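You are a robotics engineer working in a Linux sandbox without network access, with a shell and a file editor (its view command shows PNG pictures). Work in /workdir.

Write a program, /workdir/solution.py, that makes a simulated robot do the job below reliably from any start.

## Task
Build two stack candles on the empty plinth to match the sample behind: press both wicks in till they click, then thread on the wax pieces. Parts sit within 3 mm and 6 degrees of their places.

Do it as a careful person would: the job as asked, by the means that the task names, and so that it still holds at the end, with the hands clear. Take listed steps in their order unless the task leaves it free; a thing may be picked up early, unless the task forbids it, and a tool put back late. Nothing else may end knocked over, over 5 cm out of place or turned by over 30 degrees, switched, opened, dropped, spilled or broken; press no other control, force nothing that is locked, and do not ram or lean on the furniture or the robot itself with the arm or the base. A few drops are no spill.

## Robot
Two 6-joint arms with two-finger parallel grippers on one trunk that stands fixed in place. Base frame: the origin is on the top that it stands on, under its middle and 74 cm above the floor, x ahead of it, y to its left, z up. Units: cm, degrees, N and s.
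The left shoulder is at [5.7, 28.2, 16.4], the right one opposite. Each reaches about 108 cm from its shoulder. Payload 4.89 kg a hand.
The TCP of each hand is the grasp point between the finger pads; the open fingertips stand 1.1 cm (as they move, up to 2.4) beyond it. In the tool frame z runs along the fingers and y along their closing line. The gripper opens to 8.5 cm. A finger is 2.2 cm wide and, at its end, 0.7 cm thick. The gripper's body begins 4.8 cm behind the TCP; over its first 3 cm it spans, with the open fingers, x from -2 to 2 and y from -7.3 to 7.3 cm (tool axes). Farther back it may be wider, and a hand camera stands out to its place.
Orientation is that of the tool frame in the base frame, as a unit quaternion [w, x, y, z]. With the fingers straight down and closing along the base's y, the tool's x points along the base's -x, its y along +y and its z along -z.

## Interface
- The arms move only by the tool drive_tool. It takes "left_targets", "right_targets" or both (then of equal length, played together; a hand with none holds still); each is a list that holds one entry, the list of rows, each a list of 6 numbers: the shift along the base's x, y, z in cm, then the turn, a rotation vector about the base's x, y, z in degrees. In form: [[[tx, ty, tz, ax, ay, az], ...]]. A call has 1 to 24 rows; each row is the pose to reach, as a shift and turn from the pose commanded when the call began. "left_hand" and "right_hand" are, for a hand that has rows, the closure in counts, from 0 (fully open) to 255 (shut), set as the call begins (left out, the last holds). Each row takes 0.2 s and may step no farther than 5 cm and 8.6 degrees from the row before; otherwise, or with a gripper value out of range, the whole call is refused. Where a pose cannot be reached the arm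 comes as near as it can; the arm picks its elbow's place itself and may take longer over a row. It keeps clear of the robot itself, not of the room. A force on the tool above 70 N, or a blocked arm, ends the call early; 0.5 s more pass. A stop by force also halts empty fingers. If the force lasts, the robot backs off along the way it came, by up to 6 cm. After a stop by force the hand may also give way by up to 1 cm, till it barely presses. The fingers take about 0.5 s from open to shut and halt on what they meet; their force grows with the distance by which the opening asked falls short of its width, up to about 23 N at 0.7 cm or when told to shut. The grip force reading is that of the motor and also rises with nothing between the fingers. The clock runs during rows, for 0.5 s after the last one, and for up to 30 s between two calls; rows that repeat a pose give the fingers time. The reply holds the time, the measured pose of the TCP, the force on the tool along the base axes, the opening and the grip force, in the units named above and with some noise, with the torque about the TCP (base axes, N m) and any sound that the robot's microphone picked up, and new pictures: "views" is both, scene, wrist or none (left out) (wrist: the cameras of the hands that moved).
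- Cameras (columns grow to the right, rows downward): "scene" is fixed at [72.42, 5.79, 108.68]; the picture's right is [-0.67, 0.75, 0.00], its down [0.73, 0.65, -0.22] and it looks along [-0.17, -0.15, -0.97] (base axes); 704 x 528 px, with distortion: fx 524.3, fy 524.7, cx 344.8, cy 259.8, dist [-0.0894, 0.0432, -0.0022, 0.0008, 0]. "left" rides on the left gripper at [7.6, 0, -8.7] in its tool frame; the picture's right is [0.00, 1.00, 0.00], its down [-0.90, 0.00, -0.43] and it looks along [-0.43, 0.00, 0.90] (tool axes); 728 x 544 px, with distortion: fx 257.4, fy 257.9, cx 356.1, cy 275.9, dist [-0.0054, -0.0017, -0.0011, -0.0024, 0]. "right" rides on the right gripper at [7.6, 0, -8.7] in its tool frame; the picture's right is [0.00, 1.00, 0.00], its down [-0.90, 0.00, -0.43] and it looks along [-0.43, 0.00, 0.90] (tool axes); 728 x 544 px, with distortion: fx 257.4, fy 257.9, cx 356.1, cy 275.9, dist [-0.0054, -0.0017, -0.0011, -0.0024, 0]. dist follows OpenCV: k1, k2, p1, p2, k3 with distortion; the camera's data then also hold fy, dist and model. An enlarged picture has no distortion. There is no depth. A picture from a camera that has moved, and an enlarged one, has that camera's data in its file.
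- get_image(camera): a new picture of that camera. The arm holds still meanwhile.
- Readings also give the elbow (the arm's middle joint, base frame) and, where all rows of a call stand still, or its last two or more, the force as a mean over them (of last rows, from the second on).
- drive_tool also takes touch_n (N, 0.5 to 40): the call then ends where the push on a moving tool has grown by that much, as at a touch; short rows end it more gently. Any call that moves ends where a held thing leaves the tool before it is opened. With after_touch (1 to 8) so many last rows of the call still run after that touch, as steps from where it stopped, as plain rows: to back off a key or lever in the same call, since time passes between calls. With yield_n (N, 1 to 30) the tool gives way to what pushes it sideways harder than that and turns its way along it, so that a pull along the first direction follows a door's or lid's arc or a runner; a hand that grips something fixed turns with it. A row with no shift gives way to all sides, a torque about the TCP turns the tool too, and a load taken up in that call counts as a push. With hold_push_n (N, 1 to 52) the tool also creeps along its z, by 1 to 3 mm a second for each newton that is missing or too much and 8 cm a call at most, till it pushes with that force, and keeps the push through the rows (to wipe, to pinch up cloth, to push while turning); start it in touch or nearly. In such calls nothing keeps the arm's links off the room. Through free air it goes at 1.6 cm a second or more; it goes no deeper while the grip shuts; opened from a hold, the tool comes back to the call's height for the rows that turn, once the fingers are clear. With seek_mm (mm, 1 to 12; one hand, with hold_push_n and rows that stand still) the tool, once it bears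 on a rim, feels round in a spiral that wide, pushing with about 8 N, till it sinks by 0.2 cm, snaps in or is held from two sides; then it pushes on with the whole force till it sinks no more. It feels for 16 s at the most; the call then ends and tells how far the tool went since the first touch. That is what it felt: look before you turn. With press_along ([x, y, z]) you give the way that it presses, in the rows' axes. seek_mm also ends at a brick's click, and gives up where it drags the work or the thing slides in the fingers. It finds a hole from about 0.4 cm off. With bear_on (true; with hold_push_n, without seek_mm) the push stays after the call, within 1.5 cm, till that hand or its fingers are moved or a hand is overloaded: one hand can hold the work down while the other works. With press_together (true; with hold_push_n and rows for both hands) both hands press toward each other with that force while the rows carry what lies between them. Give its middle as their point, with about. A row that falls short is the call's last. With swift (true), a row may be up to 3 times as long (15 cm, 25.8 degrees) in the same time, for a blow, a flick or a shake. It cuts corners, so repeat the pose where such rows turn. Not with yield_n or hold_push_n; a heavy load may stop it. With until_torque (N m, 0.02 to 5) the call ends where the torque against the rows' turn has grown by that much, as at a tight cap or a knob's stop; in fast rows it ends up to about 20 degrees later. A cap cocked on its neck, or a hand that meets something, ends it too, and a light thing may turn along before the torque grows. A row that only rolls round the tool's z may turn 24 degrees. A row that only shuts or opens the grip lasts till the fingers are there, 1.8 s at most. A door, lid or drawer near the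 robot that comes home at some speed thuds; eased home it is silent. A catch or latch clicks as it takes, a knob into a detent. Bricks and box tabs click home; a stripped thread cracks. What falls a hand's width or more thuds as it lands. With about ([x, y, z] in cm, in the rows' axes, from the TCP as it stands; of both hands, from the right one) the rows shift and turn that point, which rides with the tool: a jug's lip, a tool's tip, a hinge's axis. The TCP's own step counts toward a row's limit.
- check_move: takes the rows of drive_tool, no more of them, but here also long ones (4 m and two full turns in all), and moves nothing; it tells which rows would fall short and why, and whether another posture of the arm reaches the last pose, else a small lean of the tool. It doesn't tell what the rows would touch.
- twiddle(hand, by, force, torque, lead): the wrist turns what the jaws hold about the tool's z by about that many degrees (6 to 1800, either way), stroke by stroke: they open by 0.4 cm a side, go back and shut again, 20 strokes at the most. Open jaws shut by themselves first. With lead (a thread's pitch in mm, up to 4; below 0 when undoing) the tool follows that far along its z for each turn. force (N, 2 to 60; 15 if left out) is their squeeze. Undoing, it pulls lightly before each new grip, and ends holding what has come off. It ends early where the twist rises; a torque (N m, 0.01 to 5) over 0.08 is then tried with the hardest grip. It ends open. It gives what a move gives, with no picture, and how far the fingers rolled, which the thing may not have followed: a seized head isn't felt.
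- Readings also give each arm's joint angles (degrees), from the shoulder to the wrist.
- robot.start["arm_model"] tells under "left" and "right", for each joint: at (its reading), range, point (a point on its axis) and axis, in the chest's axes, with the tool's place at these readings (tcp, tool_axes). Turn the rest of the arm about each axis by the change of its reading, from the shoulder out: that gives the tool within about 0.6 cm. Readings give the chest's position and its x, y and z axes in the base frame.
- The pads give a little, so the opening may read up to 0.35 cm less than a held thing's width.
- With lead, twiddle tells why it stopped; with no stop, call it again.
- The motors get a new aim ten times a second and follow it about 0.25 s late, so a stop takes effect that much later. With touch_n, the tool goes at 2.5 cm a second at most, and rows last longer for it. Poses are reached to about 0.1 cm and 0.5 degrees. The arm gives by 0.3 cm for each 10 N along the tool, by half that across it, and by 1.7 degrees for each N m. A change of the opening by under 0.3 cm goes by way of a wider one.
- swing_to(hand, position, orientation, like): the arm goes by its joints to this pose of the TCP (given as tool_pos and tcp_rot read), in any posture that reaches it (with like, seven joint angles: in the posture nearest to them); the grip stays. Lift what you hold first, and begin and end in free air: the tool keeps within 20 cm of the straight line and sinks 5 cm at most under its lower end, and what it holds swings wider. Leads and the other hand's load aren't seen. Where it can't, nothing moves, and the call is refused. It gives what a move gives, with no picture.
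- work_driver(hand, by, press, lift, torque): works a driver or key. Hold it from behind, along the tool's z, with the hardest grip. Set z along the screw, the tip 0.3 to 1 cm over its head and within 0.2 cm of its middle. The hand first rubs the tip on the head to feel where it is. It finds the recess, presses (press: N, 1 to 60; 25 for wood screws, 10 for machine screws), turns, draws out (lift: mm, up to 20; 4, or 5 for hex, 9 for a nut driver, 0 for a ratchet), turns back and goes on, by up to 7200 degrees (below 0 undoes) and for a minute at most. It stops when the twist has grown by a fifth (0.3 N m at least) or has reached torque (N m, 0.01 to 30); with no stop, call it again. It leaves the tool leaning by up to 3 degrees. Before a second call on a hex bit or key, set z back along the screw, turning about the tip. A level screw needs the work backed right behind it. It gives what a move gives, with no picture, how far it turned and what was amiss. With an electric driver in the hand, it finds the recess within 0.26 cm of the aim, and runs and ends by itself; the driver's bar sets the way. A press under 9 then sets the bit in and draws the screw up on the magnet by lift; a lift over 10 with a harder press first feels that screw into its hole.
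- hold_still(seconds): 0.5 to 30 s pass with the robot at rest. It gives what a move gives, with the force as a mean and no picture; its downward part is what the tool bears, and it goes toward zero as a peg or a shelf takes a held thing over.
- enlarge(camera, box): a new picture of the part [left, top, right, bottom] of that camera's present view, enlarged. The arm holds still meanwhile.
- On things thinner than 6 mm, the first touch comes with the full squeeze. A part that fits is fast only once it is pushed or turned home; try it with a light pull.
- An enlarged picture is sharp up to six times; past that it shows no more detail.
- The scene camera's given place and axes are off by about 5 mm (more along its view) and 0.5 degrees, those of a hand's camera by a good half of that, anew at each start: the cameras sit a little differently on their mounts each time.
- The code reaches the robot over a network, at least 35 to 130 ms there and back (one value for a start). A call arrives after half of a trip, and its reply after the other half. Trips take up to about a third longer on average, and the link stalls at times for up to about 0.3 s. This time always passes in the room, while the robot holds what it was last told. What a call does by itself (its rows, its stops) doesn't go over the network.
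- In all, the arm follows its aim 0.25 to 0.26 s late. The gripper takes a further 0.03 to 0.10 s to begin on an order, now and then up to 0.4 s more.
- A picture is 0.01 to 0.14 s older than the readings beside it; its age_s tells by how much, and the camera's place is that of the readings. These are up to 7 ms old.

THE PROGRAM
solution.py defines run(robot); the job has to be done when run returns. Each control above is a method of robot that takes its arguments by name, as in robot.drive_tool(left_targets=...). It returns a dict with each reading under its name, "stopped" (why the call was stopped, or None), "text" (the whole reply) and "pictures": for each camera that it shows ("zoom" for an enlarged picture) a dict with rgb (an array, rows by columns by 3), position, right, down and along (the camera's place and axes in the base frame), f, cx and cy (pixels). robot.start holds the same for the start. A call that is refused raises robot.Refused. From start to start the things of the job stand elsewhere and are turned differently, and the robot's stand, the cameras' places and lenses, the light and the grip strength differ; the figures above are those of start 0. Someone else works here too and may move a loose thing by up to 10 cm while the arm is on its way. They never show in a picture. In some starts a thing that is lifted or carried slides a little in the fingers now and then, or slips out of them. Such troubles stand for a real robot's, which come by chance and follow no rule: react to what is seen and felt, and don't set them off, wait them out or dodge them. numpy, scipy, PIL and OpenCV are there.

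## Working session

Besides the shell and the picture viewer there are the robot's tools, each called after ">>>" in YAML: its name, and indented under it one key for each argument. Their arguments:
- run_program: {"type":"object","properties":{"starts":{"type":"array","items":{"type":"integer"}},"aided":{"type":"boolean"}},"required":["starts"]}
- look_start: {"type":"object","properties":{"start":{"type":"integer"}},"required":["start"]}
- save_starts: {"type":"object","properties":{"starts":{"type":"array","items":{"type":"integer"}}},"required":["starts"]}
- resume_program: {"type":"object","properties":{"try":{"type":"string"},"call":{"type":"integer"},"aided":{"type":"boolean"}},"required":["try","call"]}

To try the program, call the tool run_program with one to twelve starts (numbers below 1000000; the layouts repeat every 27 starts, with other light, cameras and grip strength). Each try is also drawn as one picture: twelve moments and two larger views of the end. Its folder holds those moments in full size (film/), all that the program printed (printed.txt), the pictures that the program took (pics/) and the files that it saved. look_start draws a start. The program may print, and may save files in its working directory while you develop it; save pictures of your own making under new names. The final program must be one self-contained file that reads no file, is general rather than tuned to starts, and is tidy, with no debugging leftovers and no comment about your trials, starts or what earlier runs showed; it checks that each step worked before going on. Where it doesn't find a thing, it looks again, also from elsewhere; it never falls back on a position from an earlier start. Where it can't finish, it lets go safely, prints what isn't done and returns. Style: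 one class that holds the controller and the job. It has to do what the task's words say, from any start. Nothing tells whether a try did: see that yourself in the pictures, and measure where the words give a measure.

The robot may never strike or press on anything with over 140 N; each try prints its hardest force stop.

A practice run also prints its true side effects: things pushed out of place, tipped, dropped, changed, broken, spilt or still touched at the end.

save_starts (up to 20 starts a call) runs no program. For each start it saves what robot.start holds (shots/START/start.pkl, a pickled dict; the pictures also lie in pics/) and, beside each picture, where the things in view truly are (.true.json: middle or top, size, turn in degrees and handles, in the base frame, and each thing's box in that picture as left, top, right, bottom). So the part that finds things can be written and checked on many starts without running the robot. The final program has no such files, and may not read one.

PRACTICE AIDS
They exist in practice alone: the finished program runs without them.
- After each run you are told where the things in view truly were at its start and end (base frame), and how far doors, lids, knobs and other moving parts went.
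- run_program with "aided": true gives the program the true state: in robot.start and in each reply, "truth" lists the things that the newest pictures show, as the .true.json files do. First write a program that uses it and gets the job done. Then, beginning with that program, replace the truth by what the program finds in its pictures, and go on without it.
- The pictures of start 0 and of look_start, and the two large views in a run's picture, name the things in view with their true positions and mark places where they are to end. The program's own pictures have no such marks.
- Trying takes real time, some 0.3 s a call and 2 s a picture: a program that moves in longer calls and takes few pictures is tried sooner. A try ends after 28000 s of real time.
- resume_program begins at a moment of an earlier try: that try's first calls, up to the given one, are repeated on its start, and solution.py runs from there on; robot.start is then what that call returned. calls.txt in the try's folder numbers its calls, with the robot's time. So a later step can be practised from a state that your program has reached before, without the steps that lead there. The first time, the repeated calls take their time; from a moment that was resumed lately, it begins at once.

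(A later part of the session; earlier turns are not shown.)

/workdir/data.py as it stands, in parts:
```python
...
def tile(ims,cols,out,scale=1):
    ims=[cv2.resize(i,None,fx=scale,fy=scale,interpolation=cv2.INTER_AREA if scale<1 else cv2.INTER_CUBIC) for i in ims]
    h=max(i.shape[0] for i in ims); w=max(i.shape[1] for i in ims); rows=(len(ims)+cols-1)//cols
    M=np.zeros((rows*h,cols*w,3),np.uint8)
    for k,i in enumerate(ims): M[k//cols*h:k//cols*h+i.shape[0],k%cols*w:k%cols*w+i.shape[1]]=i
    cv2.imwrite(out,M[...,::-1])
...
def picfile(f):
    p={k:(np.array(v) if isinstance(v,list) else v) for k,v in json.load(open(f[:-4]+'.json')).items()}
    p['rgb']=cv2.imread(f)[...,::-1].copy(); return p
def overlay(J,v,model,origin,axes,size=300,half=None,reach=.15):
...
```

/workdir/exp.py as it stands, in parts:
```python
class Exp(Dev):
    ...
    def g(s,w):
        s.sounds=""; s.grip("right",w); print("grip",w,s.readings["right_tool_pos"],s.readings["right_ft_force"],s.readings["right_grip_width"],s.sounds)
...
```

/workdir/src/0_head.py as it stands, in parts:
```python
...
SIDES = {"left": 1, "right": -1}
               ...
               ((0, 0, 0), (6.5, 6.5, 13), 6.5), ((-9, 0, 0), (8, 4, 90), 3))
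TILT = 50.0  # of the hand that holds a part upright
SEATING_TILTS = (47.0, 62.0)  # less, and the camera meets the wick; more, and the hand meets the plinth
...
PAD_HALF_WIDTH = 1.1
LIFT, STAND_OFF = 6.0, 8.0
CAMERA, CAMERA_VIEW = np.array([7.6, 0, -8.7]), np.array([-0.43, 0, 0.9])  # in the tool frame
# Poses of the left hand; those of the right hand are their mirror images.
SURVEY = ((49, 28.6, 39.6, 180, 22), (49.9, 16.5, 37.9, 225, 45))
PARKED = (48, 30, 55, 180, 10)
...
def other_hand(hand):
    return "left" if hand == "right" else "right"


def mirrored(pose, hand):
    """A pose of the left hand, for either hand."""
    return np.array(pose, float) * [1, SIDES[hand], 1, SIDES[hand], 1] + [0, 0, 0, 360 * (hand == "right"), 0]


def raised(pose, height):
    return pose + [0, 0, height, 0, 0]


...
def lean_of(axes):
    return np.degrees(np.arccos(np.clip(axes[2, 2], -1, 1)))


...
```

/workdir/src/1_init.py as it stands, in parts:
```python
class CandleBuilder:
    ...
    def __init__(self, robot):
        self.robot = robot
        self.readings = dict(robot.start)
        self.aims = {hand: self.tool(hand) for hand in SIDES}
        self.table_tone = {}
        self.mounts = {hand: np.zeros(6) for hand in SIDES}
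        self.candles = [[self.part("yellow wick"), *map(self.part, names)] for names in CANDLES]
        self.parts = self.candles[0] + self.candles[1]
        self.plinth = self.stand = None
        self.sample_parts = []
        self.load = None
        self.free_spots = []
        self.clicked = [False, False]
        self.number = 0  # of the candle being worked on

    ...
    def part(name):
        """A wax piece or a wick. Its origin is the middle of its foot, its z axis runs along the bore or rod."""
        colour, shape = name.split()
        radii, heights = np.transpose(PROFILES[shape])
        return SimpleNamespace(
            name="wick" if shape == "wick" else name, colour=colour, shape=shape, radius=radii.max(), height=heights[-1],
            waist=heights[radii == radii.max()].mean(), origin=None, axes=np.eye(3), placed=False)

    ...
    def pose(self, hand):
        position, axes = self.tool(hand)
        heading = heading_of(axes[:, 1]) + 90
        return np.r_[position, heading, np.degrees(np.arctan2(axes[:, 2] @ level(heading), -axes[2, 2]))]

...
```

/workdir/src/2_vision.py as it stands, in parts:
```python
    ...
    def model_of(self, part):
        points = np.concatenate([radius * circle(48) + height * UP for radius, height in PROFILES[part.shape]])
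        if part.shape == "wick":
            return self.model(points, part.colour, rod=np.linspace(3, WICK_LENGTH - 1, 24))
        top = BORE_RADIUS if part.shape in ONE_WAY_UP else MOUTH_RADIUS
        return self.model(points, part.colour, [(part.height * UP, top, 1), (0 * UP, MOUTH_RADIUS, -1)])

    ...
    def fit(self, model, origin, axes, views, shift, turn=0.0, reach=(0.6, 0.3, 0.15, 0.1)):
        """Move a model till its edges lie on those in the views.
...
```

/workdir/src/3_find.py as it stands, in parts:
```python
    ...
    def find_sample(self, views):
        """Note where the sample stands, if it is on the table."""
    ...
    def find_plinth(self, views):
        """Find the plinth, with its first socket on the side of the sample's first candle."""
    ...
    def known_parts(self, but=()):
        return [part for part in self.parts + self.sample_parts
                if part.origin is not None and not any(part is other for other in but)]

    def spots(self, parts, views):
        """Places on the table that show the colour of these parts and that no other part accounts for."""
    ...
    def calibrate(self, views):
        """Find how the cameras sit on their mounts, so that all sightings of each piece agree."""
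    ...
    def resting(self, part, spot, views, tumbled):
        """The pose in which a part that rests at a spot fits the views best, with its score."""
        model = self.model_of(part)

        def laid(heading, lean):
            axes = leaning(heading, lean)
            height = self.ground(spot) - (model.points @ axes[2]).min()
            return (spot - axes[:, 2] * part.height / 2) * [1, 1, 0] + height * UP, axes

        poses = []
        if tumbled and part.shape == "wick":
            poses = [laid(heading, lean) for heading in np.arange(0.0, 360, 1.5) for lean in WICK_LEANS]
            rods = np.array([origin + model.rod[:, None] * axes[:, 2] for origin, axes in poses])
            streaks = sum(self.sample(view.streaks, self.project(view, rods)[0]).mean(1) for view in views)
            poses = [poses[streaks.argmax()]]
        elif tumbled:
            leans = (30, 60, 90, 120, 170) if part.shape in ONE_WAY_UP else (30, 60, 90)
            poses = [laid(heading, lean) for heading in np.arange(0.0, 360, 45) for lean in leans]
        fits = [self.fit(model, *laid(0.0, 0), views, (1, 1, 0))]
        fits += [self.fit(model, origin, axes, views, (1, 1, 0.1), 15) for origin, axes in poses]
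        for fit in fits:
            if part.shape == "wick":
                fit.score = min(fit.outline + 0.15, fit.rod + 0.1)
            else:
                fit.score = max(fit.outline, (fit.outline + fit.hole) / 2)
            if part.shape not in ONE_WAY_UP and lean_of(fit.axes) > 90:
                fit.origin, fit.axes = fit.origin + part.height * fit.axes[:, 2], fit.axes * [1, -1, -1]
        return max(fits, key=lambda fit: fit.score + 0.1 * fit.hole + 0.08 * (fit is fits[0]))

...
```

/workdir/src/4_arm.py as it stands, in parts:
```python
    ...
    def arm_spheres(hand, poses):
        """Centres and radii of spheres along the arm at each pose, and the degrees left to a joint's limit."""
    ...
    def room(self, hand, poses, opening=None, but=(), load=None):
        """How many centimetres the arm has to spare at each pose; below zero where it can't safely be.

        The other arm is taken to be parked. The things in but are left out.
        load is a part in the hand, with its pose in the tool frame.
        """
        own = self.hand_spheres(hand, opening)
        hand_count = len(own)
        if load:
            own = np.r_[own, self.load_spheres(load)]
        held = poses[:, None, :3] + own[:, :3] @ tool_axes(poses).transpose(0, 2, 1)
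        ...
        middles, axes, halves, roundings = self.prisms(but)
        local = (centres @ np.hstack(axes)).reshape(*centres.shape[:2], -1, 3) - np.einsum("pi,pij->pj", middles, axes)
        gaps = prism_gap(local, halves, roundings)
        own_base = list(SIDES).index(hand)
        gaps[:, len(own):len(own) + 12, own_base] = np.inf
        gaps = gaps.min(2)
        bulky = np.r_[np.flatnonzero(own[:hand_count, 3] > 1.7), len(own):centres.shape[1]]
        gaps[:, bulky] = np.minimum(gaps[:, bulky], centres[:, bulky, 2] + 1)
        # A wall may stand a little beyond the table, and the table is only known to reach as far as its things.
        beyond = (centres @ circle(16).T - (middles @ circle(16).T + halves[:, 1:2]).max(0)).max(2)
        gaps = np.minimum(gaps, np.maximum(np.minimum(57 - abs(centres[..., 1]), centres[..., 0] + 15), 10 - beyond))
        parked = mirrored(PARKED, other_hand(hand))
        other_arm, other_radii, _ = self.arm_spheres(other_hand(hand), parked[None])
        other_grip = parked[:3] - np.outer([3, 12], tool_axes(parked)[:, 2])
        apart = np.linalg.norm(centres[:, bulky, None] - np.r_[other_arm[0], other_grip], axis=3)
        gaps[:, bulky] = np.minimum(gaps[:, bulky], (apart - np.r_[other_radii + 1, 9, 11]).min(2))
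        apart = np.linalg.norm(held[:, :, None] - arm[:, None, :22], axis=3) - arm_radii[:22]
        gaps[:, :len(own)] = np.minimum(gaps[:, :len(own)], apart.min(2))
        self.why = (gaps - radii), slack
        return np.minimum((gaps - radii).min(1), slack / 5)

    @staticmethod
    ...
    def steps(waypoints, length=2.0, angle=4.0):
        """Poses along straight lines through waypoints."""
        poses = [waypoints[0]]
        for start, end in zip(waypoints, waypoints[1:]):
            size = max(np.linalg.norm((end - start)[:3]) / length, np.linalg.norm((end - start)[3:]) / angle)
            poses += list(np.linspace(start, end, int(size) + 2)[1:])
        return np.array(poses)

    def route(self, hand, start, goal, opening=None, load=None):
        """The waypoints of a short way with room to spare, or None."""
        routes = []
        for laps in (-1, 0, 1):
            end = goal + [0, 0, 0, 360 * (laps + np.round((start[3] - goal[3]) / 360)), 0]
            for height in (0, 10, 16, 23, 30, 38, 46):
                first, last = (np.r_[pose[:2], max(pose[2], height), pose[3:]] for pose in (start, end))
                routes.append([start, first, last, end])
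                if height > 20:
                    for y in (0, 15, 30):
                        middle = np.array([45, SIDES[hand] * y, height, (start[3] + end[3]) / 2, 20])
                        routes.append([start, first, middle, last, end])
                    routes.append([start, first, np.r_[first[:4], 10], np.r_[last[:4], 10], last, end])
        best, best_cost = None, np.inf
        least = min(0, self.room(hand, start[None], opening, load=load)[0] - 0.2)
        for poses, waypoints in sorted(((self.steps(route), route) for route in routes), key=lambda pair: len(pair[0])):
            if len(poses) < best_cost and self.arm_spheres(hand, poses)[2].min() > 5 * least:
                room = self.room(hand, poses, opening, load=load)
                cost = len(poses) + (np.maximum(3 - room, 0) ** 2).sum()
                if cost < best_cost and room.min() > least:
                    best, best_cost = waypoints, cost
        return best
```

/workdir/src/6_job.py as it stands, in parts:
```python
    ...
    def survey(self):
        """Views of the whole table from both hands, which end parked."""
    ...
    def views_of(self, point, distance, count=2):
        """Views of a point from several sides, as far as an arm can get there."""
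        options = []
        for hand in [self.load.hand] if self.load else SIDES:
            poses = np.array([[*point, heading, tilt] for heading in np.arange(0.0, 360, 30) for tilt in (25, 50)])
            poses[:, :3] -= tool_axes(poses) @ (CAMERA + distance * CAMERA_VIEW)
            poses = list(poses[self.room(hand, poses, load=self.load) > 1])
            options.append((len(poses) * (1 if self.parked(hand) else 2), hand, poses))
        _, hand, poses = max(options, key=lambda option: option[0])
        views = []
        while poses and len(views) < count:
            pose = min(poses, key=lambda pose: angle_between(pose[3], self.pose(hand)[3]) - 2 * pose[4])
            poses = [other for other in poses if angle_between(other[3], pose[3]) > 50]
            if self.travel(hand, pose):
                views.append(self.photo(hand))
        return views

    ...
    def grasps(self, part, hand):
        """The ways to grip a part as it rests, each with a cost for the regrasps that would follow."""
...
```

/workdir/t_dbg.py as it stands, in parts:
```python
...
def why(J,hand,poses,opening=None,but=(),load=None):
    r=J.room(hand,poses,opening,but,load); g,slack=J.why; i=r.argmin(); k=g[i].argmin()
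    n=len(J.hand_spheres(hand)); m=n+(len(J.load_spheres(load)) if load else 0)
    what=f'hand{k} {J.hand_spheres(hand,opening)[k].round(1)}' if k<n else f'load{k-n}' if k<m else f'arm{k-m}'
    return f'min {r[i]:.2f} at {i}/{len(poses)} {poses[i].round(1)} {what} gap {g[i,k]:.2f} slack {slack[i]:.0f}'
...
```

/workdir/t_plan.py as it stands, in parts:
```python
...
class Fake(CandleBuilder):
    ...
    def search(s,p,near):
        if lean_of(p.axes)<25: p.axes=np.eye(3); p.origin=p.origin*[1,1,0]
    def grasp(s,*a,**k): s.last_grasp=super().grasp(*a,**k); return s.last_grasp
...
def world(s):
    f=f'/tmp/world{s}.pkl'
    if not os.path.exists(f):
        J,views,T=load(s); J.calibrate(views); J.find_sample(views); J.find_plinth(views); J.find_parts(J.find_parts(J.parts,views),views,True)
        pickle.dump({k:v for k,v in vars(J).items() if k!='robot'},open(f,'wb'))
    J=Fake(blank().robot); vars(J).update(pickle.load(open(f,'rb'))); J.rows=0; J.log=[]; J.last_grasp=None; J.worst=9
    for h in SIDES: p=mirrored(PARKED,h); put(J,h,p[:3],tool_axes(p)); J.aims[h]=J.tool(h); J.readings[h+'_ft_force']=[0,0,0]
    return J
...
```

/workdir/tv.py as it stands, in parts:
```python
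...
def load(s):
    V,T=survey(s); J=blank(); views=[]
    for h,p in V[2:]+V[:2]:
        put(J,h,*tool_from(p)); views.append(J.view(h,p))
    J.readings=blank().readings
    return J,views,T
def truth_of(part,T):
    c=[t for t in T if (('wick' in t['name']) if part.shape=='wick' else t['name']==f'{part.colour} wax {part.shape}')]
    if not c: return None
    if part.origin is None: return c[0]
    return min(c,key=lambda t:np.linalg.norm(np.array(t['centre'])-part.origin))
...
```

View /workdir/shots/10/pics/000_scene.png

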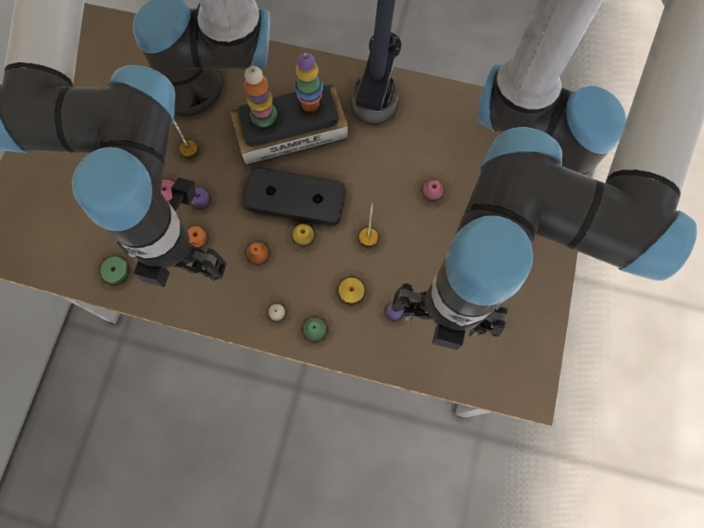

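```bash
cd /workdir && cat > /tmp/a.py <<'E'
import sys; sys.path.insert(0,'/workdir')
from t_dbg import *
for s in range(27,54):
    J=world(s); V,T=survey(s)
    m=[(p.name,None if p.origin is None else (p.origin.round(1),round(lean_of(p.axes))),(truth_of(p,T) or {}).get('centre')) for p in J.parts if p.origin is None or lean_of(p.axes)>1]
    if m: print(s-27,m,len(T))
E
OMP_NUM_THREADS=1 python /tmp/a.py; cat t_find.py
```

```text
3 [('green disc', (array([ 44.7, -64.8,   1.1]), 13), [44.3, -65.5, 0.8])] 16
7 [('wick', (array([ 30.1, -12.7,   0.6]), 40), [28.3, -18.1, 7.5])] 16
14 [('blue disc', None, [31.8, 32.2, 0.8])] 16
from tv import *
E=[];S=[]
for s in eval(sys.argv[1]):
    J,views,T=load(s); t0=time.time()
    sc=J.find_sample(views); t1=time.time(); J.calibrate(views); t2=time.time(); ok=J.find_plinth(views); t3=time.time()
    miss=J.find_parts(J.parts,views); m1=[p.name for p in miss]; miss=J.find_parts(miss,views,True); t4=time.time()
    ts=[t for t in T if 'sample' in t['name']]; tp=[t for t in T if 'plinth' in t['name']][0]
    line=f'{s} sample {sc:.2f}'
    if J.stand and ts: line+=f" {(J.stand.origin-ts[0]['centre'])[:2].round(1)} {heading_of(J.stand.axes[:,0])-ts[0]['yaw']:.0f}"
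    if ok: line+=f" plinth {J.plinth.score:.2f} {J.plinth.outline:.2f} {J.plinth.hole:.2f} {(J.plinth.origin-tp['centre'])[:2].round(2)} {heading_of(J.plinth.axes[:,0])-tp['yaw']:.0f}"
    err=[]
    for p in J.known_parts(J.sample_parts):
        e=centre(p)-truth_of(p,T)['centre']; err.append(e); S.append((p.name,p.fit.score))
        if np.linalg.norm(e)>.5: line+=f' !{p.name} {e.round(1)} {p.fit.score:.2f}'
    print(line,m1,[p.name for p in miss],np.abs(err).max(0).round(2),np.diff([t0,t1,t2,t3,t4]).round(1))
for n in dict.fromkeys(a for a,b in S): print(n,np.percentile([b for a,b in S if a==n],[0,10,50]).round(2),end='; ')
```

View /workdir/shots/14/pics/000_scene.png

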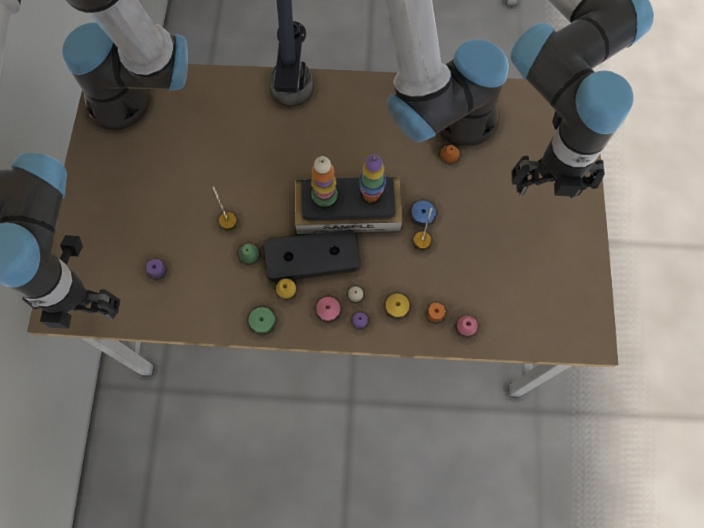

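```bash
cd /workdir && cat > /tmp/a.py <<'E'
import sys; sys.path.insert(0,'/workdir')
from tv import *
for s,name in ((41,'blue disc'),(30,'green disc')):
    J,views,T=load(s); J.calibrate(views); J.find_sample(views); J.find_plinth(views)
    p=[p for p in J.parts if p.name==name][0]; print(J.spots([p],views)); t=truth_of(p,T); o=np.array(t['centre'])*[1,1,0]
    print(o,[round(J.fit(J.model_of(p),o,np.eye(3),[v],(1,1,0)).outline,2) for v in views], J.resting(p,o,views,False))
    ims=[overlay(J,v,J.model_of(p),o,np.eye(3),250) for v in views]
    if s==41: A=ims
tile(A+ims,6,'pics/a.png')
E
OMP_NUM_THREADS=1 python /tmp/a.py
```

```text
[[ 32.5  33.5   0. ]
 [ -5.5  26.    0. ]
 [ -5.  -26.    0. ]
 [ -4.5  38.5   0. ]
 [ -5.  -36.5   0. ]]
[31.8 32.2  0. ] [np.float64(0.72), np.float64(0.28), np.float64(0.0), np.float64(0.49), np.float64(0.74), 0.0] namespace(origin=array([3.17407382e+01, 3.23613671e+01, 1.85518967e-09]), axes=array([[ 1.00000000e+00,  5.81925293e-11,  2.02851996e-09],
       [-5.81925315e-11,  1.00000000e+00,  1.07810816e-09],
       [-2.02851996e-09, -1.07810816e-09,  1.00000000e+00]]), outline=np.float64(0.4906783128192131), hole=np.float64(0.6854670905414841), rod=0.0, score=np.float64(0.5880727016803486))
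[[ 18.5  -7.5   0. ]
 [ 45.  -64.5   0. ]]
[ 44.3 -65.5   0. ] [0.0, np.float64(0.6), np.float64(0.55), 0.0, 0.0, np.float64(0.57)] namespace(origin=array([ 4.46084764e+01, -6.57705705e+01, -2.91242253e-10]), axes=array([[ 1.00000000e+00,  4.41683379e-11,  5.57306220e-10],
       [-4.41683374e-11,  1.00000000e+00, -8.66000751e-10],
       [-5.57306220e-10,  8.66000751e-10,  1.00000000e+00]]), outline=np.float64(0.4875067279065452), hole=np.float64(0.40812173120684164), rod=0.0, score=np.float64(0.4875067279065452))
```

View /workdir/pics/a.png

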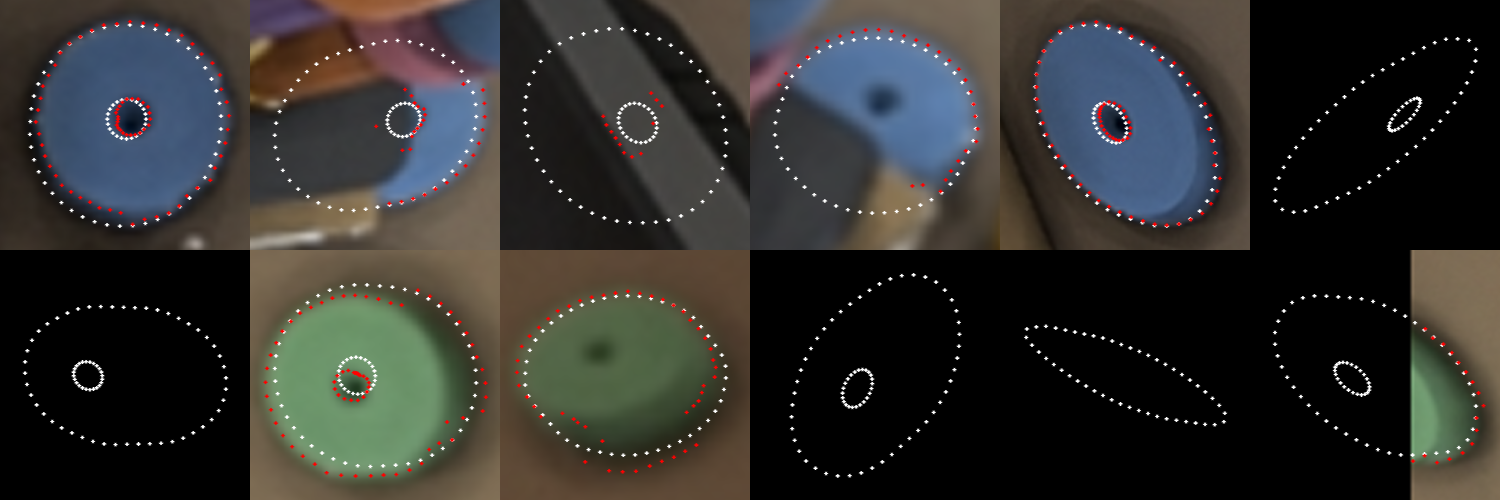

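```bash
cd /workdir && python - <<'E'
def sub(p,old,new,n=1):
    s=open(p).read(); assert s.count(old)>=1,(p,old); open(p,'w').write(s.replace(old,new) if n==0 else s.replace(old,new,n))
sub('src/3_find.py','''        fits = [self.fit(model, *laid(0.0, 0), views, (1, 1, 0))]
''','''        fits = [self.fit(model, *laid(0.0, 0), views, (1.5, 1.5, 0), reach=(1.2, 0.8, 0.5, 0.3, 0.15, 0.1))]
''')
sub('src/4_arm.py','''"""How many centimetres the arm has to spare at each pose; below zero where it can't safely be.
''','''"""How many centimetres each sphere of the arm has to spare at each pose; below zero where it can't be.
''')
sub('src/4_arm.py','''        self.why = (gaps - radii), slack
        return np.minimum((gaps - radii).min(1), slack / 5)
''','''        return np.c_[gaps - radii, slack / 5]
''')
sub('src/4_arm.py','57 - abs','61 - abs')
s=open('src/4_arm.py').read()
old=s[s.index('    def route('):]
new='''    def route(self, hand, start, goal, opening=None, load=None):
        """The waypoints of a short way with room to spare, or None."""
        plain, winding = [], []
        for laps in (-1, 0, 1):
            end = goal + [0, 0, 0, 360 * (laps + np.round((start[3] - goal[3]) / 360)), 0]
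            for height in (0, 10, 16, 23, 30, 38, 46):
                first, last = (raised(pose, max(0, height - pose[2])) for pose in (start, end))
                plain.append([start, first, last, end])
                if height > 20:
                    for y in (0, 15, 30):
                        middle = np.array([45, SIDES[hand] * y, height, (start[3] + end[3]) / 2, 20])
                        plain.append([start, first, middle, last, end])
                    plain.append([start, first, np.r_[first[:4], 10], np.r_[last[:4], 10], last, end])
            for _ in range(400):
                first, middle, last = np.linspace(start, end, 3) + self.chance.uniform(*DETOUR, (3, 5))
                winding.append([start, first, middle, last, end])
        least = np.minimum(self.room(hand, np.array([start, goal]), opening, load=load).min(0) - 0.2, 0)
        best, best_cost = None, np.inf
        for routes in (plain, winding):
            for poses, waypoints in sorted(zip(map(self.steps, routes), routes), key=lambda pair: len(pair[0])):
                if len(poses) < best_cost and self.arm_spheres(hand, poses)[2].min() > 5 * least[-1]:
                    room = self.room(hand, poses, opening, load=load)
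                    cost = len(poses) + (np.maximum(3 - room.min(1), 0) ** 2).sum()
                    if cost < best_cost and (room > least).all():
                        best, best_cost = waypoints, cost
            if best:
                break
        return best

'''
open('src/4_arm.py','w').write(s.replace(old,new))
sub('src/0_head.py','''LIFT, STAND_OFF = 6.0, 8.0
''','''LIFT, STAND_OFF = 6.0, 8.0
DETOUR = ((-12, -12, 3, -30, -25), (12, 12, 28, 30, 8))  # the range of a winding route's offsets
''')
sub('src/1_init.py','''        self.load = None
''','''        self.load = None
        self.chance = np.random.default_rng(0)
''')
sub('src/6_job.py','poses[self.room(hand, poses, load=self.load) > 1]','poses[self.room(hand, poses, load=self.load).min(1) > 1]')
sub('t_plan.py','''        if lean_of(p.axes)<25''','''        assert p.origin is not None,'unseen'
        if lean_of(p.axes)<25''')
sub('t_dbg.py','''r=J.room(hand,poses,opening,but,load); g,slack=J.why;''','''g=J.room(hand,poses,opening,but,load); r=g.min(1); slack=g[:,-1]*5;''')
E
rm /tmp/world*.pkl
(OMP_NUM_THREADS=1 timeout 560 python t_find.py "range(27,41)" > /tmp/p1.txt 2>&1 & OMP_NUM_THREADS=1 timeout 560 python t_find.py "range(41,54)" > /tmp/p2.txt 2>&1; wait); cat /tmp/p1.txt /tmp/p2.txt
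```

```text
27 sample 0.65 plinth 1.34 0.32 0.86 [-0.05 -0.01] 1 [] [] [0.15 0.36 0.05] [0.8 0.9 0.6 1.3]
28 sample 0.63 plinth 1.33 0.33 0.86 [-0.02 -0.05] -0 [] [] [0.1  0.15 0.05] [0.8 0.8 0.6 1.3]
29 sample 0.65 plinth 1.33 0.40 0.88 [-0.05 -0.1 ] 0 [] [] [0.14 0.25 0.05] [0.8 0.9 0.6 1.4]
30 sample 0.65 [ 0.7 -0.5] 0 plinth 1.25 0.39 0.86 [ 0.17 -0.18] -0 [] [] [0.31 0.31 0.05] [0.9 0.9 0.6 1.3]
31 sample 0.67 plinth 1.34 0.31 0.86 [-0.21 -0.15] 1 [] [] [0.26 0.25 0.05] [0.8 0.9 0.6 1.2]
32 sample 0.08 plinth 1.32 0.59 0.83 [0.11 0.05] 180 [] [] [0.18 0.11 0.05] [0.8 0.8 0.6 1.3]
33 sample 0.66 plinth 1.33 0.43 0.89 [-0.09  0.14] -0 [] [] [0.12 0.31 0.05] [0.8 0.9 0.6 1.4]
34 sample 0.59 [ 0.1 -0.6] -1 plinth 1.31 0.39 0.87 [-0.1  0. ] -180 ['wick'] [] [0.21 0.2  0.05] [0.8 0.8 0.6 1.4]
35 sample 0.67 plinth 1.32 0.45 0.90 [-0.04 -0.07] 0 [] [] [0.2  0.2  0.05] [0.8 0.9 0.6 1.2]
36 sample 0.66 plinth 1.33 0.33 0.88 [0.14 0.05] -0 [] [] [0.18 0.15 0.05] [0.9 0.9 0.6 1.2]
37 sample 0.62 plinth 1.28 0.44 0.87 [-0.3  -0.11] -0 [] [] [0.27 0.27 0.05] [0.8 0.8 0.6 1.1]
38 sample 0.47 [0.3 0. ] 1 plinth 1.25 0.37 0.90 [-0.04  0.16] 0 [] [] [0.16 0.17 0.05] [0.8 0.8 0.6 1.2]
39 sample 0.64 plinth 1.34 0.29 0.88 [0.03 0.01] 0 [] [] [0.19 0.16 0.05] [0.8 0.7 0.5 1.1]
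40 sample 0.63 plinth 1.35 0.31 0.85 [-0.32  0.04] -0 !blue disc [-0.5  0.1  0. ] 0.54 [] [] [0.49 0.24 0.05] [0.7 0.8 0.6 1.2]
wick [0.58 0.7  0.78]; green disc [0.49 0.61 0.68]; pink ball [0.73 0.76 0.86]; yellow spindle [0.68 0.69 0.77]; purple drum [0.6  0.64 0.68]; orange cone [0.57 0.66 0.7 ]; cream dome [0.75 0.78 0.85]; orange drum [0.53 0.62 0.68]; pink spindle [0.73 0.75 0.79]; blue disc [0.53 0.53 0.64]; green cone [0.56 0.6  0.65]; yellow ball [0.86 0.89 0.91]; purple dome [0.66 0.66 0.73]; 41 sample 0.50 [0.3 0.6] 0 plinth 1.25 0.41 0.84 [-0.06  0.07] -0 [] [] [0.25 0.16 0.05] [0.8 0.8 0.6 1.1]
42 sample 0.65 [-0.2  0.1] -1 plinth 1.31 0.32 0.89 [-0.1  -0.01] 0 [] [] [0.16 0.15 0.05] [0.8 0.8 0.6 1.2]
43 sample 0.50 plinth 1.25 0.69 0.84 [-0.13 -0.04] 0 [] [] [0.27 0.21 0.05] [0.9 0.8 0.6 1.3]
44 sample 0.64 plinth 1.35 0.41 0.84 [-0.1  -0.04] -0 [] [] [0.19 0.2  0.05] [0.9 1.  0.6 1.3]
45 sample 0.61 plinth 1.33 0.32 0.90 [-0.18 -0.1 ] 0 [] [] [0.2  0.27 0.05] [0.9 0.9 0.6 1.2]
46 sample 0.57 [0.6 0.1] 2 plinth 1.23 0.24 0.85 [-0.01  0.07] 0 [] [] [0.1  0.34 0.05] [0.8 0.8 0.6 1.2]
47 sample 0.66 [ 0.  -0.1] 1 plinth 1.37 0.33 0.89 [-0.18 -0.05] 1 [] [] [0.23 0.29 0.05] [0.9 0.9 0.6 1.3]
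48 sample 0.64 plinth 1.36 0.38 0.88 [0.04 0.19] 0 [] [] [0.08 0.21 0.05] [0.9 0.9 0.6 1.2]
49 sample 0.08 plinth 1.28 0.56 0.82 [-0.01 -0.04] -0 [] [] [0.12 0.17 0.05] [0.9 0.9 0.6 1.3]
50 sample 0.44 plinth 1.29 0.54 0.84 [-0.   -0.18] -0 [] [] [0.18 0.22 0.05] [0.8 0.8 0.6 1.2]
51 sample 0.60 [0.4 0.3] -2 plinth 1.34 0.39 0.87 [ 0.07 -0.15] 0 [] [] [0.2  0.24 0.05] [0.8 0.8 0.6 1.2]
52 sample 0.61 [0.3 0. ] 0 plinth 1.34 0.38 0.84 [-0.01 -0.09] 0 [] [] [0.12 0.13 0.05] [0.8 0.9 0.6 1.2]
53 sample 0.09 plinth 1.33 0.42 0.87 [ 0.08 -0.08] 0 [] [] [0.24 0.2  0.05] [0.8 0.7 0.5 1.1]
wick [0.67 0.7  0.77]; green disc [0.61 0.63 0.68]; pink ball [0.71 0.73 0.82]; yellow spindle [0.68 0.69 0.77]; purple drum [0.61 0.62 0.68]; orange cone [0.52 0.6  0.69]; cream dome [0.76 0.82 0.91]; orange drum [0.57 0.63 0.66]; pink spindle [0.66 0.69 0.74]; blue disc [0.58 0.59 0.66]; green cone [0.55 0.6  0.7 ]; yellow ball [0.81 0.83 0.87]; purple dome [0.61 0.64 0.73]; 
```

```bash
cd /workdir && (OMP_NUM_THREADS=1 timeout 570 python t_plan.py "range(27,41)" > /tmp/p1.txt 2>&1 & OMP_NUM_THREADS=1 timeout 570 python t_plan.py "range(41,54)" > /tmp/p2.txt 2>&1; wait); cat /tmp/p1.txt /tmp/p2.txt | uniq -c
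```

```text
      1 0 ok rrrrrrrllrrrrr grasp [0.8 1.6 1.7] seat [3.4 4.3 4.5] route 0.8 1290 rows 10s
      1 1 ok rrrlrrrrrrrrrr grasp [0.8 2.1 2.3] seat [4.4 4.5 4.6] route 1.5 1295 rows 9s
      1 2 ok rrrrrrrllrrrll grasp [1.8 1.9 2. ] seat [2.8 3.9 4. ] route 2.2 1281 rows 10s
      1 3 FAIL green disc [ 4.46114157e+01 -6.57725107e+01 -2.55734434e-10] no grasp rrr grasp [0.5 3.1 3.3] seat [1.8 1.8 4.9] route 1.9 274 rows 3s
      1 4 ok rrrrllllrrrrrr grasp [1.7 1.7 2. ] seat [3.3 4.1 4.2] route 1.8 1277 rows 9s
      1 5 ok lllrrrrrrrrrrl grasp [1.5 1.9 2.1] seat [1.  1.1 1.3] route 1.5 1367 rows 10s
      1 6 ok rrlrrrrllrrrlr grasp [1.3 1.5 1.7] seat [3.6 4.  4. ] route 2.2 1346 rows 11s
      1 7 ok Lllllllllllllll grasp [1.9 2.  2.3] seat [0.5 0.8 0.9] route 0.4 1357 rows 12s
      1 8 ok lrrrlllllllllr grasp [0.1 1.9 2. ] seat [3.  3.6 3.7] route 0.6 1316 rows 13s
      1 9 ok llrllrrrrrrrrr grasp [0.6 1.4 2.5] seat [2.8 3.8 3.9] route 1.2 1309 rows 11s
      1 10 ok lllllrllllllll grasp [0.7 1.1 1.3] seat [1.8 2.7 2.7] route -0.2 1301 rows 12s
      1 11 ok rrrrrrrrrrrrrr grasp [0.4 0.9 1.4] seat [2.1 2.2 2.7] route 1.2 1270 rows 13s
      1 12 ok lllllllllrrrrr grasp [0.6 1.2 1.5] seat [3.7 4.  4.1] route 1.7 1246 rows 11s
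      1 13 ok lllllrllllllrr grasp [1.5 1.5 2. ] seat [3.5 4.2 4.2] route 2.1 1296 rows 11s
      1 14 ok lrlrlllLlllllll grasp [0.5 0.6 1.2] seat [2.  2.5 2.7] route 0.1 1401 rows 11s
      1 15 ok lrrrrrrrrrrrrr grasp [1.  1.6 1.8] seat [2.8 3.  3.2] route -0.2 1253 rows 9s
      1 16 ok rrrrrrrrrrRrrrr grasp [1.5 1.6 1.7] seat [2.5 2.5 2.9] route 1.5 1293 rows 10s
      1 17 ok rrrrlllllrrrrr grasp [2.4 2.5 3.1] seat [3.1 3.7 3.8] route 1.3 1286 rows 10s
      1 18 ok rrrlllllllllll grasp [1.3 1.9 2.1] seat [3.3 3.3 3.4] route 1.9 1268 rows 9s
      1 19 ok lrrrllllllllll grasp [0.7 1.1 1.9] seat [1.6 1.7 2.3] route 1.8 1260 rows 11s
      1 20 ok lllllrrrrrrrrr grasp [0.9 1.1 3.1] seat [3.3 3.8 3.8] route 1.1 1266 rows 11s
      1 21 ok lllllrllllrrrr grasp [1.1 1.2 1.7] seat [1.5 1.9 2. ] route 1.1 1382 rows 13s
      1 22 ok llllllllllllll grasp [1.3 1.8 2.2] seat [2.2 2.3 2.3] route 1.7 1203 rows 10s
      1 23 ok rrrllrrlllllll grasp [1.1 2.2 2.4] seat [2.4 3.  3.1] route 1.4 1299 rows 11s
      1 24 ok rrrllrrrrrrrrr grasp [0.9 2.  2.2] seat [3.8 4.1 4.2] route 2.0 1297 rows 11s
      1 25 ok llrrrrrrrrrrrr grasp [1.4 2.7 2.8] seat [2.2 2.3 3.1] route 1.0 1302 rows 12s
      1 26 ok rrrrrrrrrrrrrr grasp [1.4 1.9 2.5] seat [3.6 3.6 3.8] route 2.0 1224 rows 9s
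```

```bash
cd /workdir && cat > /tmp/a.py <<'E'
import sys; sys.path.insert(0,'/workdir')
from t_dbg import *
p=picfile('shots/3/pics/000_scene.png')
def back(u,v,z=0):
    K=np.array([[p['f'],0,p['cx']],[0,p['fy'],p['cy']],[0,0,1]]); x,y=cv2.undistortPoints(np.array([[[u,v]]],float),K,np.array(p['dist'],float))[0,0]
    d=p['right']*x+p['down']*y+p['along']; return (p['position']+d*(z-p['position'][2])/d[2]).round(1)
print(back(437,45),back(690,108),back(370,178),back(205,527),'wall foot',back(180,128,-74),back(368,176,-74),back(50,95,-74))
J=world(30); P=[q for q in J.parts if q.name=='green disc'][0]
for h in SIDES:
  for c,g in J.grasps(P,h):
    path=J.steps([g.high,g.near,g.pose,raised(g.pose,LIFT)],1.5)
    if g.usual and J.arm_spheres(h,path)[2].min()>0: print(h,why(J,h,path,g.opening,[P]),(J.arm_spheres(h,path)[0][...,1]-J.arm_spheres(h,path)[1]).min().round(1))
E
OMP_NUM_THREADS=1 python /tmp/a.py
```

```text
[ 56.3 -76.9   0. ] [ -4.9 -77.9  -0. ] [ 57.6 -31.2  -0. ] [58.2 42.7  0. ] wall foot [151.9 -86.9 -74. ] [ 76.7 -90.  -74. ] [211.1 -84.6 -74. ]
right min -16.88 at 0/12 [ 37.9 -67.6   7.6  15.   50. ] arm28 gap -16.88 slack 7 -76.9
right min -23.04 at 0/12 [ 38.6 -69.3   7.6  30.   50. ] arm28 gap -23.04 slack 19 -83.0
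right min -28.33 at 0/12 [ 39.7 -70.7   7.6  45.   50. ] arm28 gap -28.33 slack 31 -88.3
right min -32.39 at 0/12 [ 41.1 -71.8   7.6  60.   50. ] arm28 gap -32.39 slack 42 -92.4
right min -34.94 at 0/12 [ 42.8 -72.5   7.6  75.   50. ] arm28 gap -34.94 slack 52 -94.9
right min -35.81 at 0/12 [ 44.6 -72.8   7.6  90.   50. ] arm28 gap -35.81 slack 54 -95.8
right min -36.29 at 0/12 [ 46.4 -72.5   7.6 105.   50. ] arm23 gap -36.29 slack 49 -96.3
right min -35.30 at 0/12 [ 48.1 -71.8   7.6 120.   50. ] arm23 gap -35.30 slack 46 -95.3
right min -32.66 at 0/12 [ 49.6 -70.7   7.6 135.   50. ] arm23 gap -32.66 slack 44 -92.7
right min -28.66 at 0/12 [ 50.7 -69.3   7.6 150.   50. ] arm23 gap -28.66 slack 44 -88.7
right min -23.63 at 0/12 [ 51.4 -67.6   7.6 165.   50. ] arm23 gap -23.63 slack 45 -83.6
right min -18.00 at 0/12 [ 51.6 -65.8   7.6 180.   50. ] arm23 gap -18.00 slack 47 -78.0
right min -12.79 at 7/12 [ 45.4 -65.5   2.4 195.   50. ] arm23 gap -12.79 slack 52 -72.8
right min -9.65 at 7/12 [ 45.4 -65.3   2.4 210.   50. ] hand28 [ 0.  -5.9 -3.5  1.3  0.2] gap -9.65 slack 46 -68.5
right min -8.49 at 7/12 [ 45.2 -65.2   2.4 225.   50. ] hand23 [ 0.6 -3.9  1.1  0.6  0.1] gap -8.49 slack 38 -64.7
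right min -7.75 at 7/12 [ 45.  -65.    2.4 240.   50. ] hand23 [ 0.6 -3.9  1.1  0.6  0.1] gap -7.75 slack 29 -61.6
right min -6.85 at 7/12 [ 44.8 -64.9   2.4 255.   50. ] hand23 [ 0.6 -3.9  1.1  0.6  0.1] gap -6.85 slack 21 -59.7
right min -5.86 at 7/12 [ 44.6 -64.9   2.4 270.   50. ] hand4 [0.6 3.9 1.1 0.6 0.1] gap -5.86 slack 15 -58.9
right min -6.85 at 7/12 [ 44.4 -64.9   2.4 285.   50. ] hand4 [0.6 3.9 1.1 0.6 0.1] gap -6.85 slack 9 -61.8
```

```bash
cd /workdir && python - <<'E'
s=open('src/4_arm.py').read()
old=s[s.index("        # A wall may stand"):s.index("        parked = mirrored(PARKED, other_hand(hand))")]
new='''        # A wall may stand a little beyond the table, which is only known to reach as far as the things on it.
        span = [49, -49] + [spot[1] for spot in self.free_spots + [part.origin for part in self.known_parts()]]
        inside = centres[..., 1] - min(span), max(span) - centres[..., 1], centres[..., 0] + 8
        gaps = np.minimum(gaps, np.min(inside, 0) + WALL_GAP)
'''
open('src/4_arm.py','w').write(s.replace(old,new))
s=open('src/0_head.py').read()
s=s.replace("TILT = 50.0","WALL_GAP = 12.0\nTILT = 50.0",1); open('src/0_head.py','w').write(s)
E
(OMP_NUM_THREADS=1 timeout 570 python t_plan.py "range(27,41)" > /tmp/p1.txt 2>&1 & OMP_NUM_THREADS=1 timeout 570 python t_plan.py "range(41,54)" > /tmp/p2.txt 2>&1; wait); cat /tmp/p1.txt /tmp/p2.txt | uniq -c
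```

```text
      1 0 ok rrrrrrrlllllrr grasp [0.8 1.6 1.7] seat [2.7 2.8 3.4] route 0.8 1312 rows 11s
      1 1 ok rrrlrrrrrrrrrr grasp [0.8 2.1 2.3] seat [4.4 4.5 4.6] route 1.5 1295 rows 10s
      1 2 ok rrrrrrrrrrrrll grasp [1.8 1.9 2. ] seat [2.8 3.9 4. ] route 2.2 1260 rows 11s
      1 3 ok rrrrrrrllrrrll grasp [0.5 0.5 1.1] seat [1.8 2.7 2.9] route -0.2 1315 rows 11s
      1 4 ok rrrrllllrrrrrr grasp [1.7 1.7 2. ] seat [3.3 4.1 4.2] route 1.8 1277 rows 11s
      1 5 ok rrrrrrlrrrrrrr grasp [1.8 1.9 2.2] seat [1.8 2.4 2.9] route 1.7 1406 rows 11s
      1 6 ok rrlrrrrllrrrlr grasp [1.3 1.5 1.7] seat [3.6 4.  4. ] route 2.2 1346 rows 12s
      1 7 ok rlllllllllllll grasp [1.2 1.9 2. ] seat [0.5 0.8 0.9] route 1.5 1343 rows 11s
      1 8 ok lrrrlllllllllr grasp [0.1 1.9 2. ] seat [3.  3.6 3.7] route 1.2 1311 rows 12s
      1 9 ok llrllrrrrrrrrr grasp [0.6 1.4 2.5] seat [2.8 3.8 3.9] route 1.2 1309 rows 10s
      1 10 ok rrlllrllllllll grasp [0.7 1.1 1.1] seat [2.5 2.7 2.9] route -0.2 1336 rows 10s
      1 11 ok rrrrrrrrrrrrrr grasp [0.4 0.9 1.4] seat [2.2 2.2 2.7] route 1.2 1279 rows 12s
      1 12 ok lllllllllrrrrr grasp [0.6 1.2 1.5] seat [3.7 4.  4.1] route 1.7 1246 rows 9s
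      1 13 ok lllllrllllllrr grasp [1.5 1.5 2. ] seat [3.5 4.6 4.7] route 2.1 1296 rows 9s
      1 14 ok lrlrlllLlllllll grasp [0.6 0.9 1.2] seat [2.  2.5 2.7] route 0.1 1404 rows 13s
      1 15 ok lrrrrrrrrrrrrr grasp [1.  1.8 1.9] seat [2.8 3.  3.2] route -0.2 1246 rows 10s
      1 16 ok rrrrrrrrrrrrrr grasp [1.4 1.5 1.7] seat [3.2 3.4 3.6] route 1.5 1242 rows 11s
      1 17 ok rrrrlllllrrrrr grasp [2.4 2.5 3.1] seat [3.1 3.7 3.8] route 1.3 1287 rows 11s
      1 18 ok rrrlllllllllll grasp [1.3 1.9 2.1] seat [3.3 3.4 3.7] route 1.9 1268 rows 15s
      1 19 ok lrrrllllllllll grasp [0.7 1.1 1.9] seat [1.6 1.7 2.3] route 1.8 1260 rows 11s
      1 20 ok lllllrrrrrrrrr grasp [0.9 1.1 3.1] seat [3.3 3.8 3.8] route 1.1 1282 rows 11s
      1 21 ok lllllllllrrrrr grasp [1.1 1.2 1.7] seat [2.4 3.1 3.1] route 0.9 1317 rows 12s
      1 22 ok llllllllllllll grasp [1.3 1.8 2.2] seat [2.2 2.3 2.3] route 2.1 1201 rows 8s
      1 23 ok llrllrrlllllll grasp [1.1 2.4 2.4] seat [2.4 3.  3.4] route 2.6 1328 rows 9s
      1 24 ok rrrllrrrrrrrrr grasp [0.9 2.  2.2] seat [4.1 4.2 4.3] route 2.0 1297 rows 10s
      1 25 ok lrrrrrrrrrrrrr grasp [1.4 2.7 2.8] seat [2.2 2.3 3.1] route 1.0 1283 rows 9s
      1 26 ok lrrrrrrrrrrrrr grasp [1.9 2.1 2.5] seat [3.6 4.7 4.9] route 0.9 1271 rows 8s
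```

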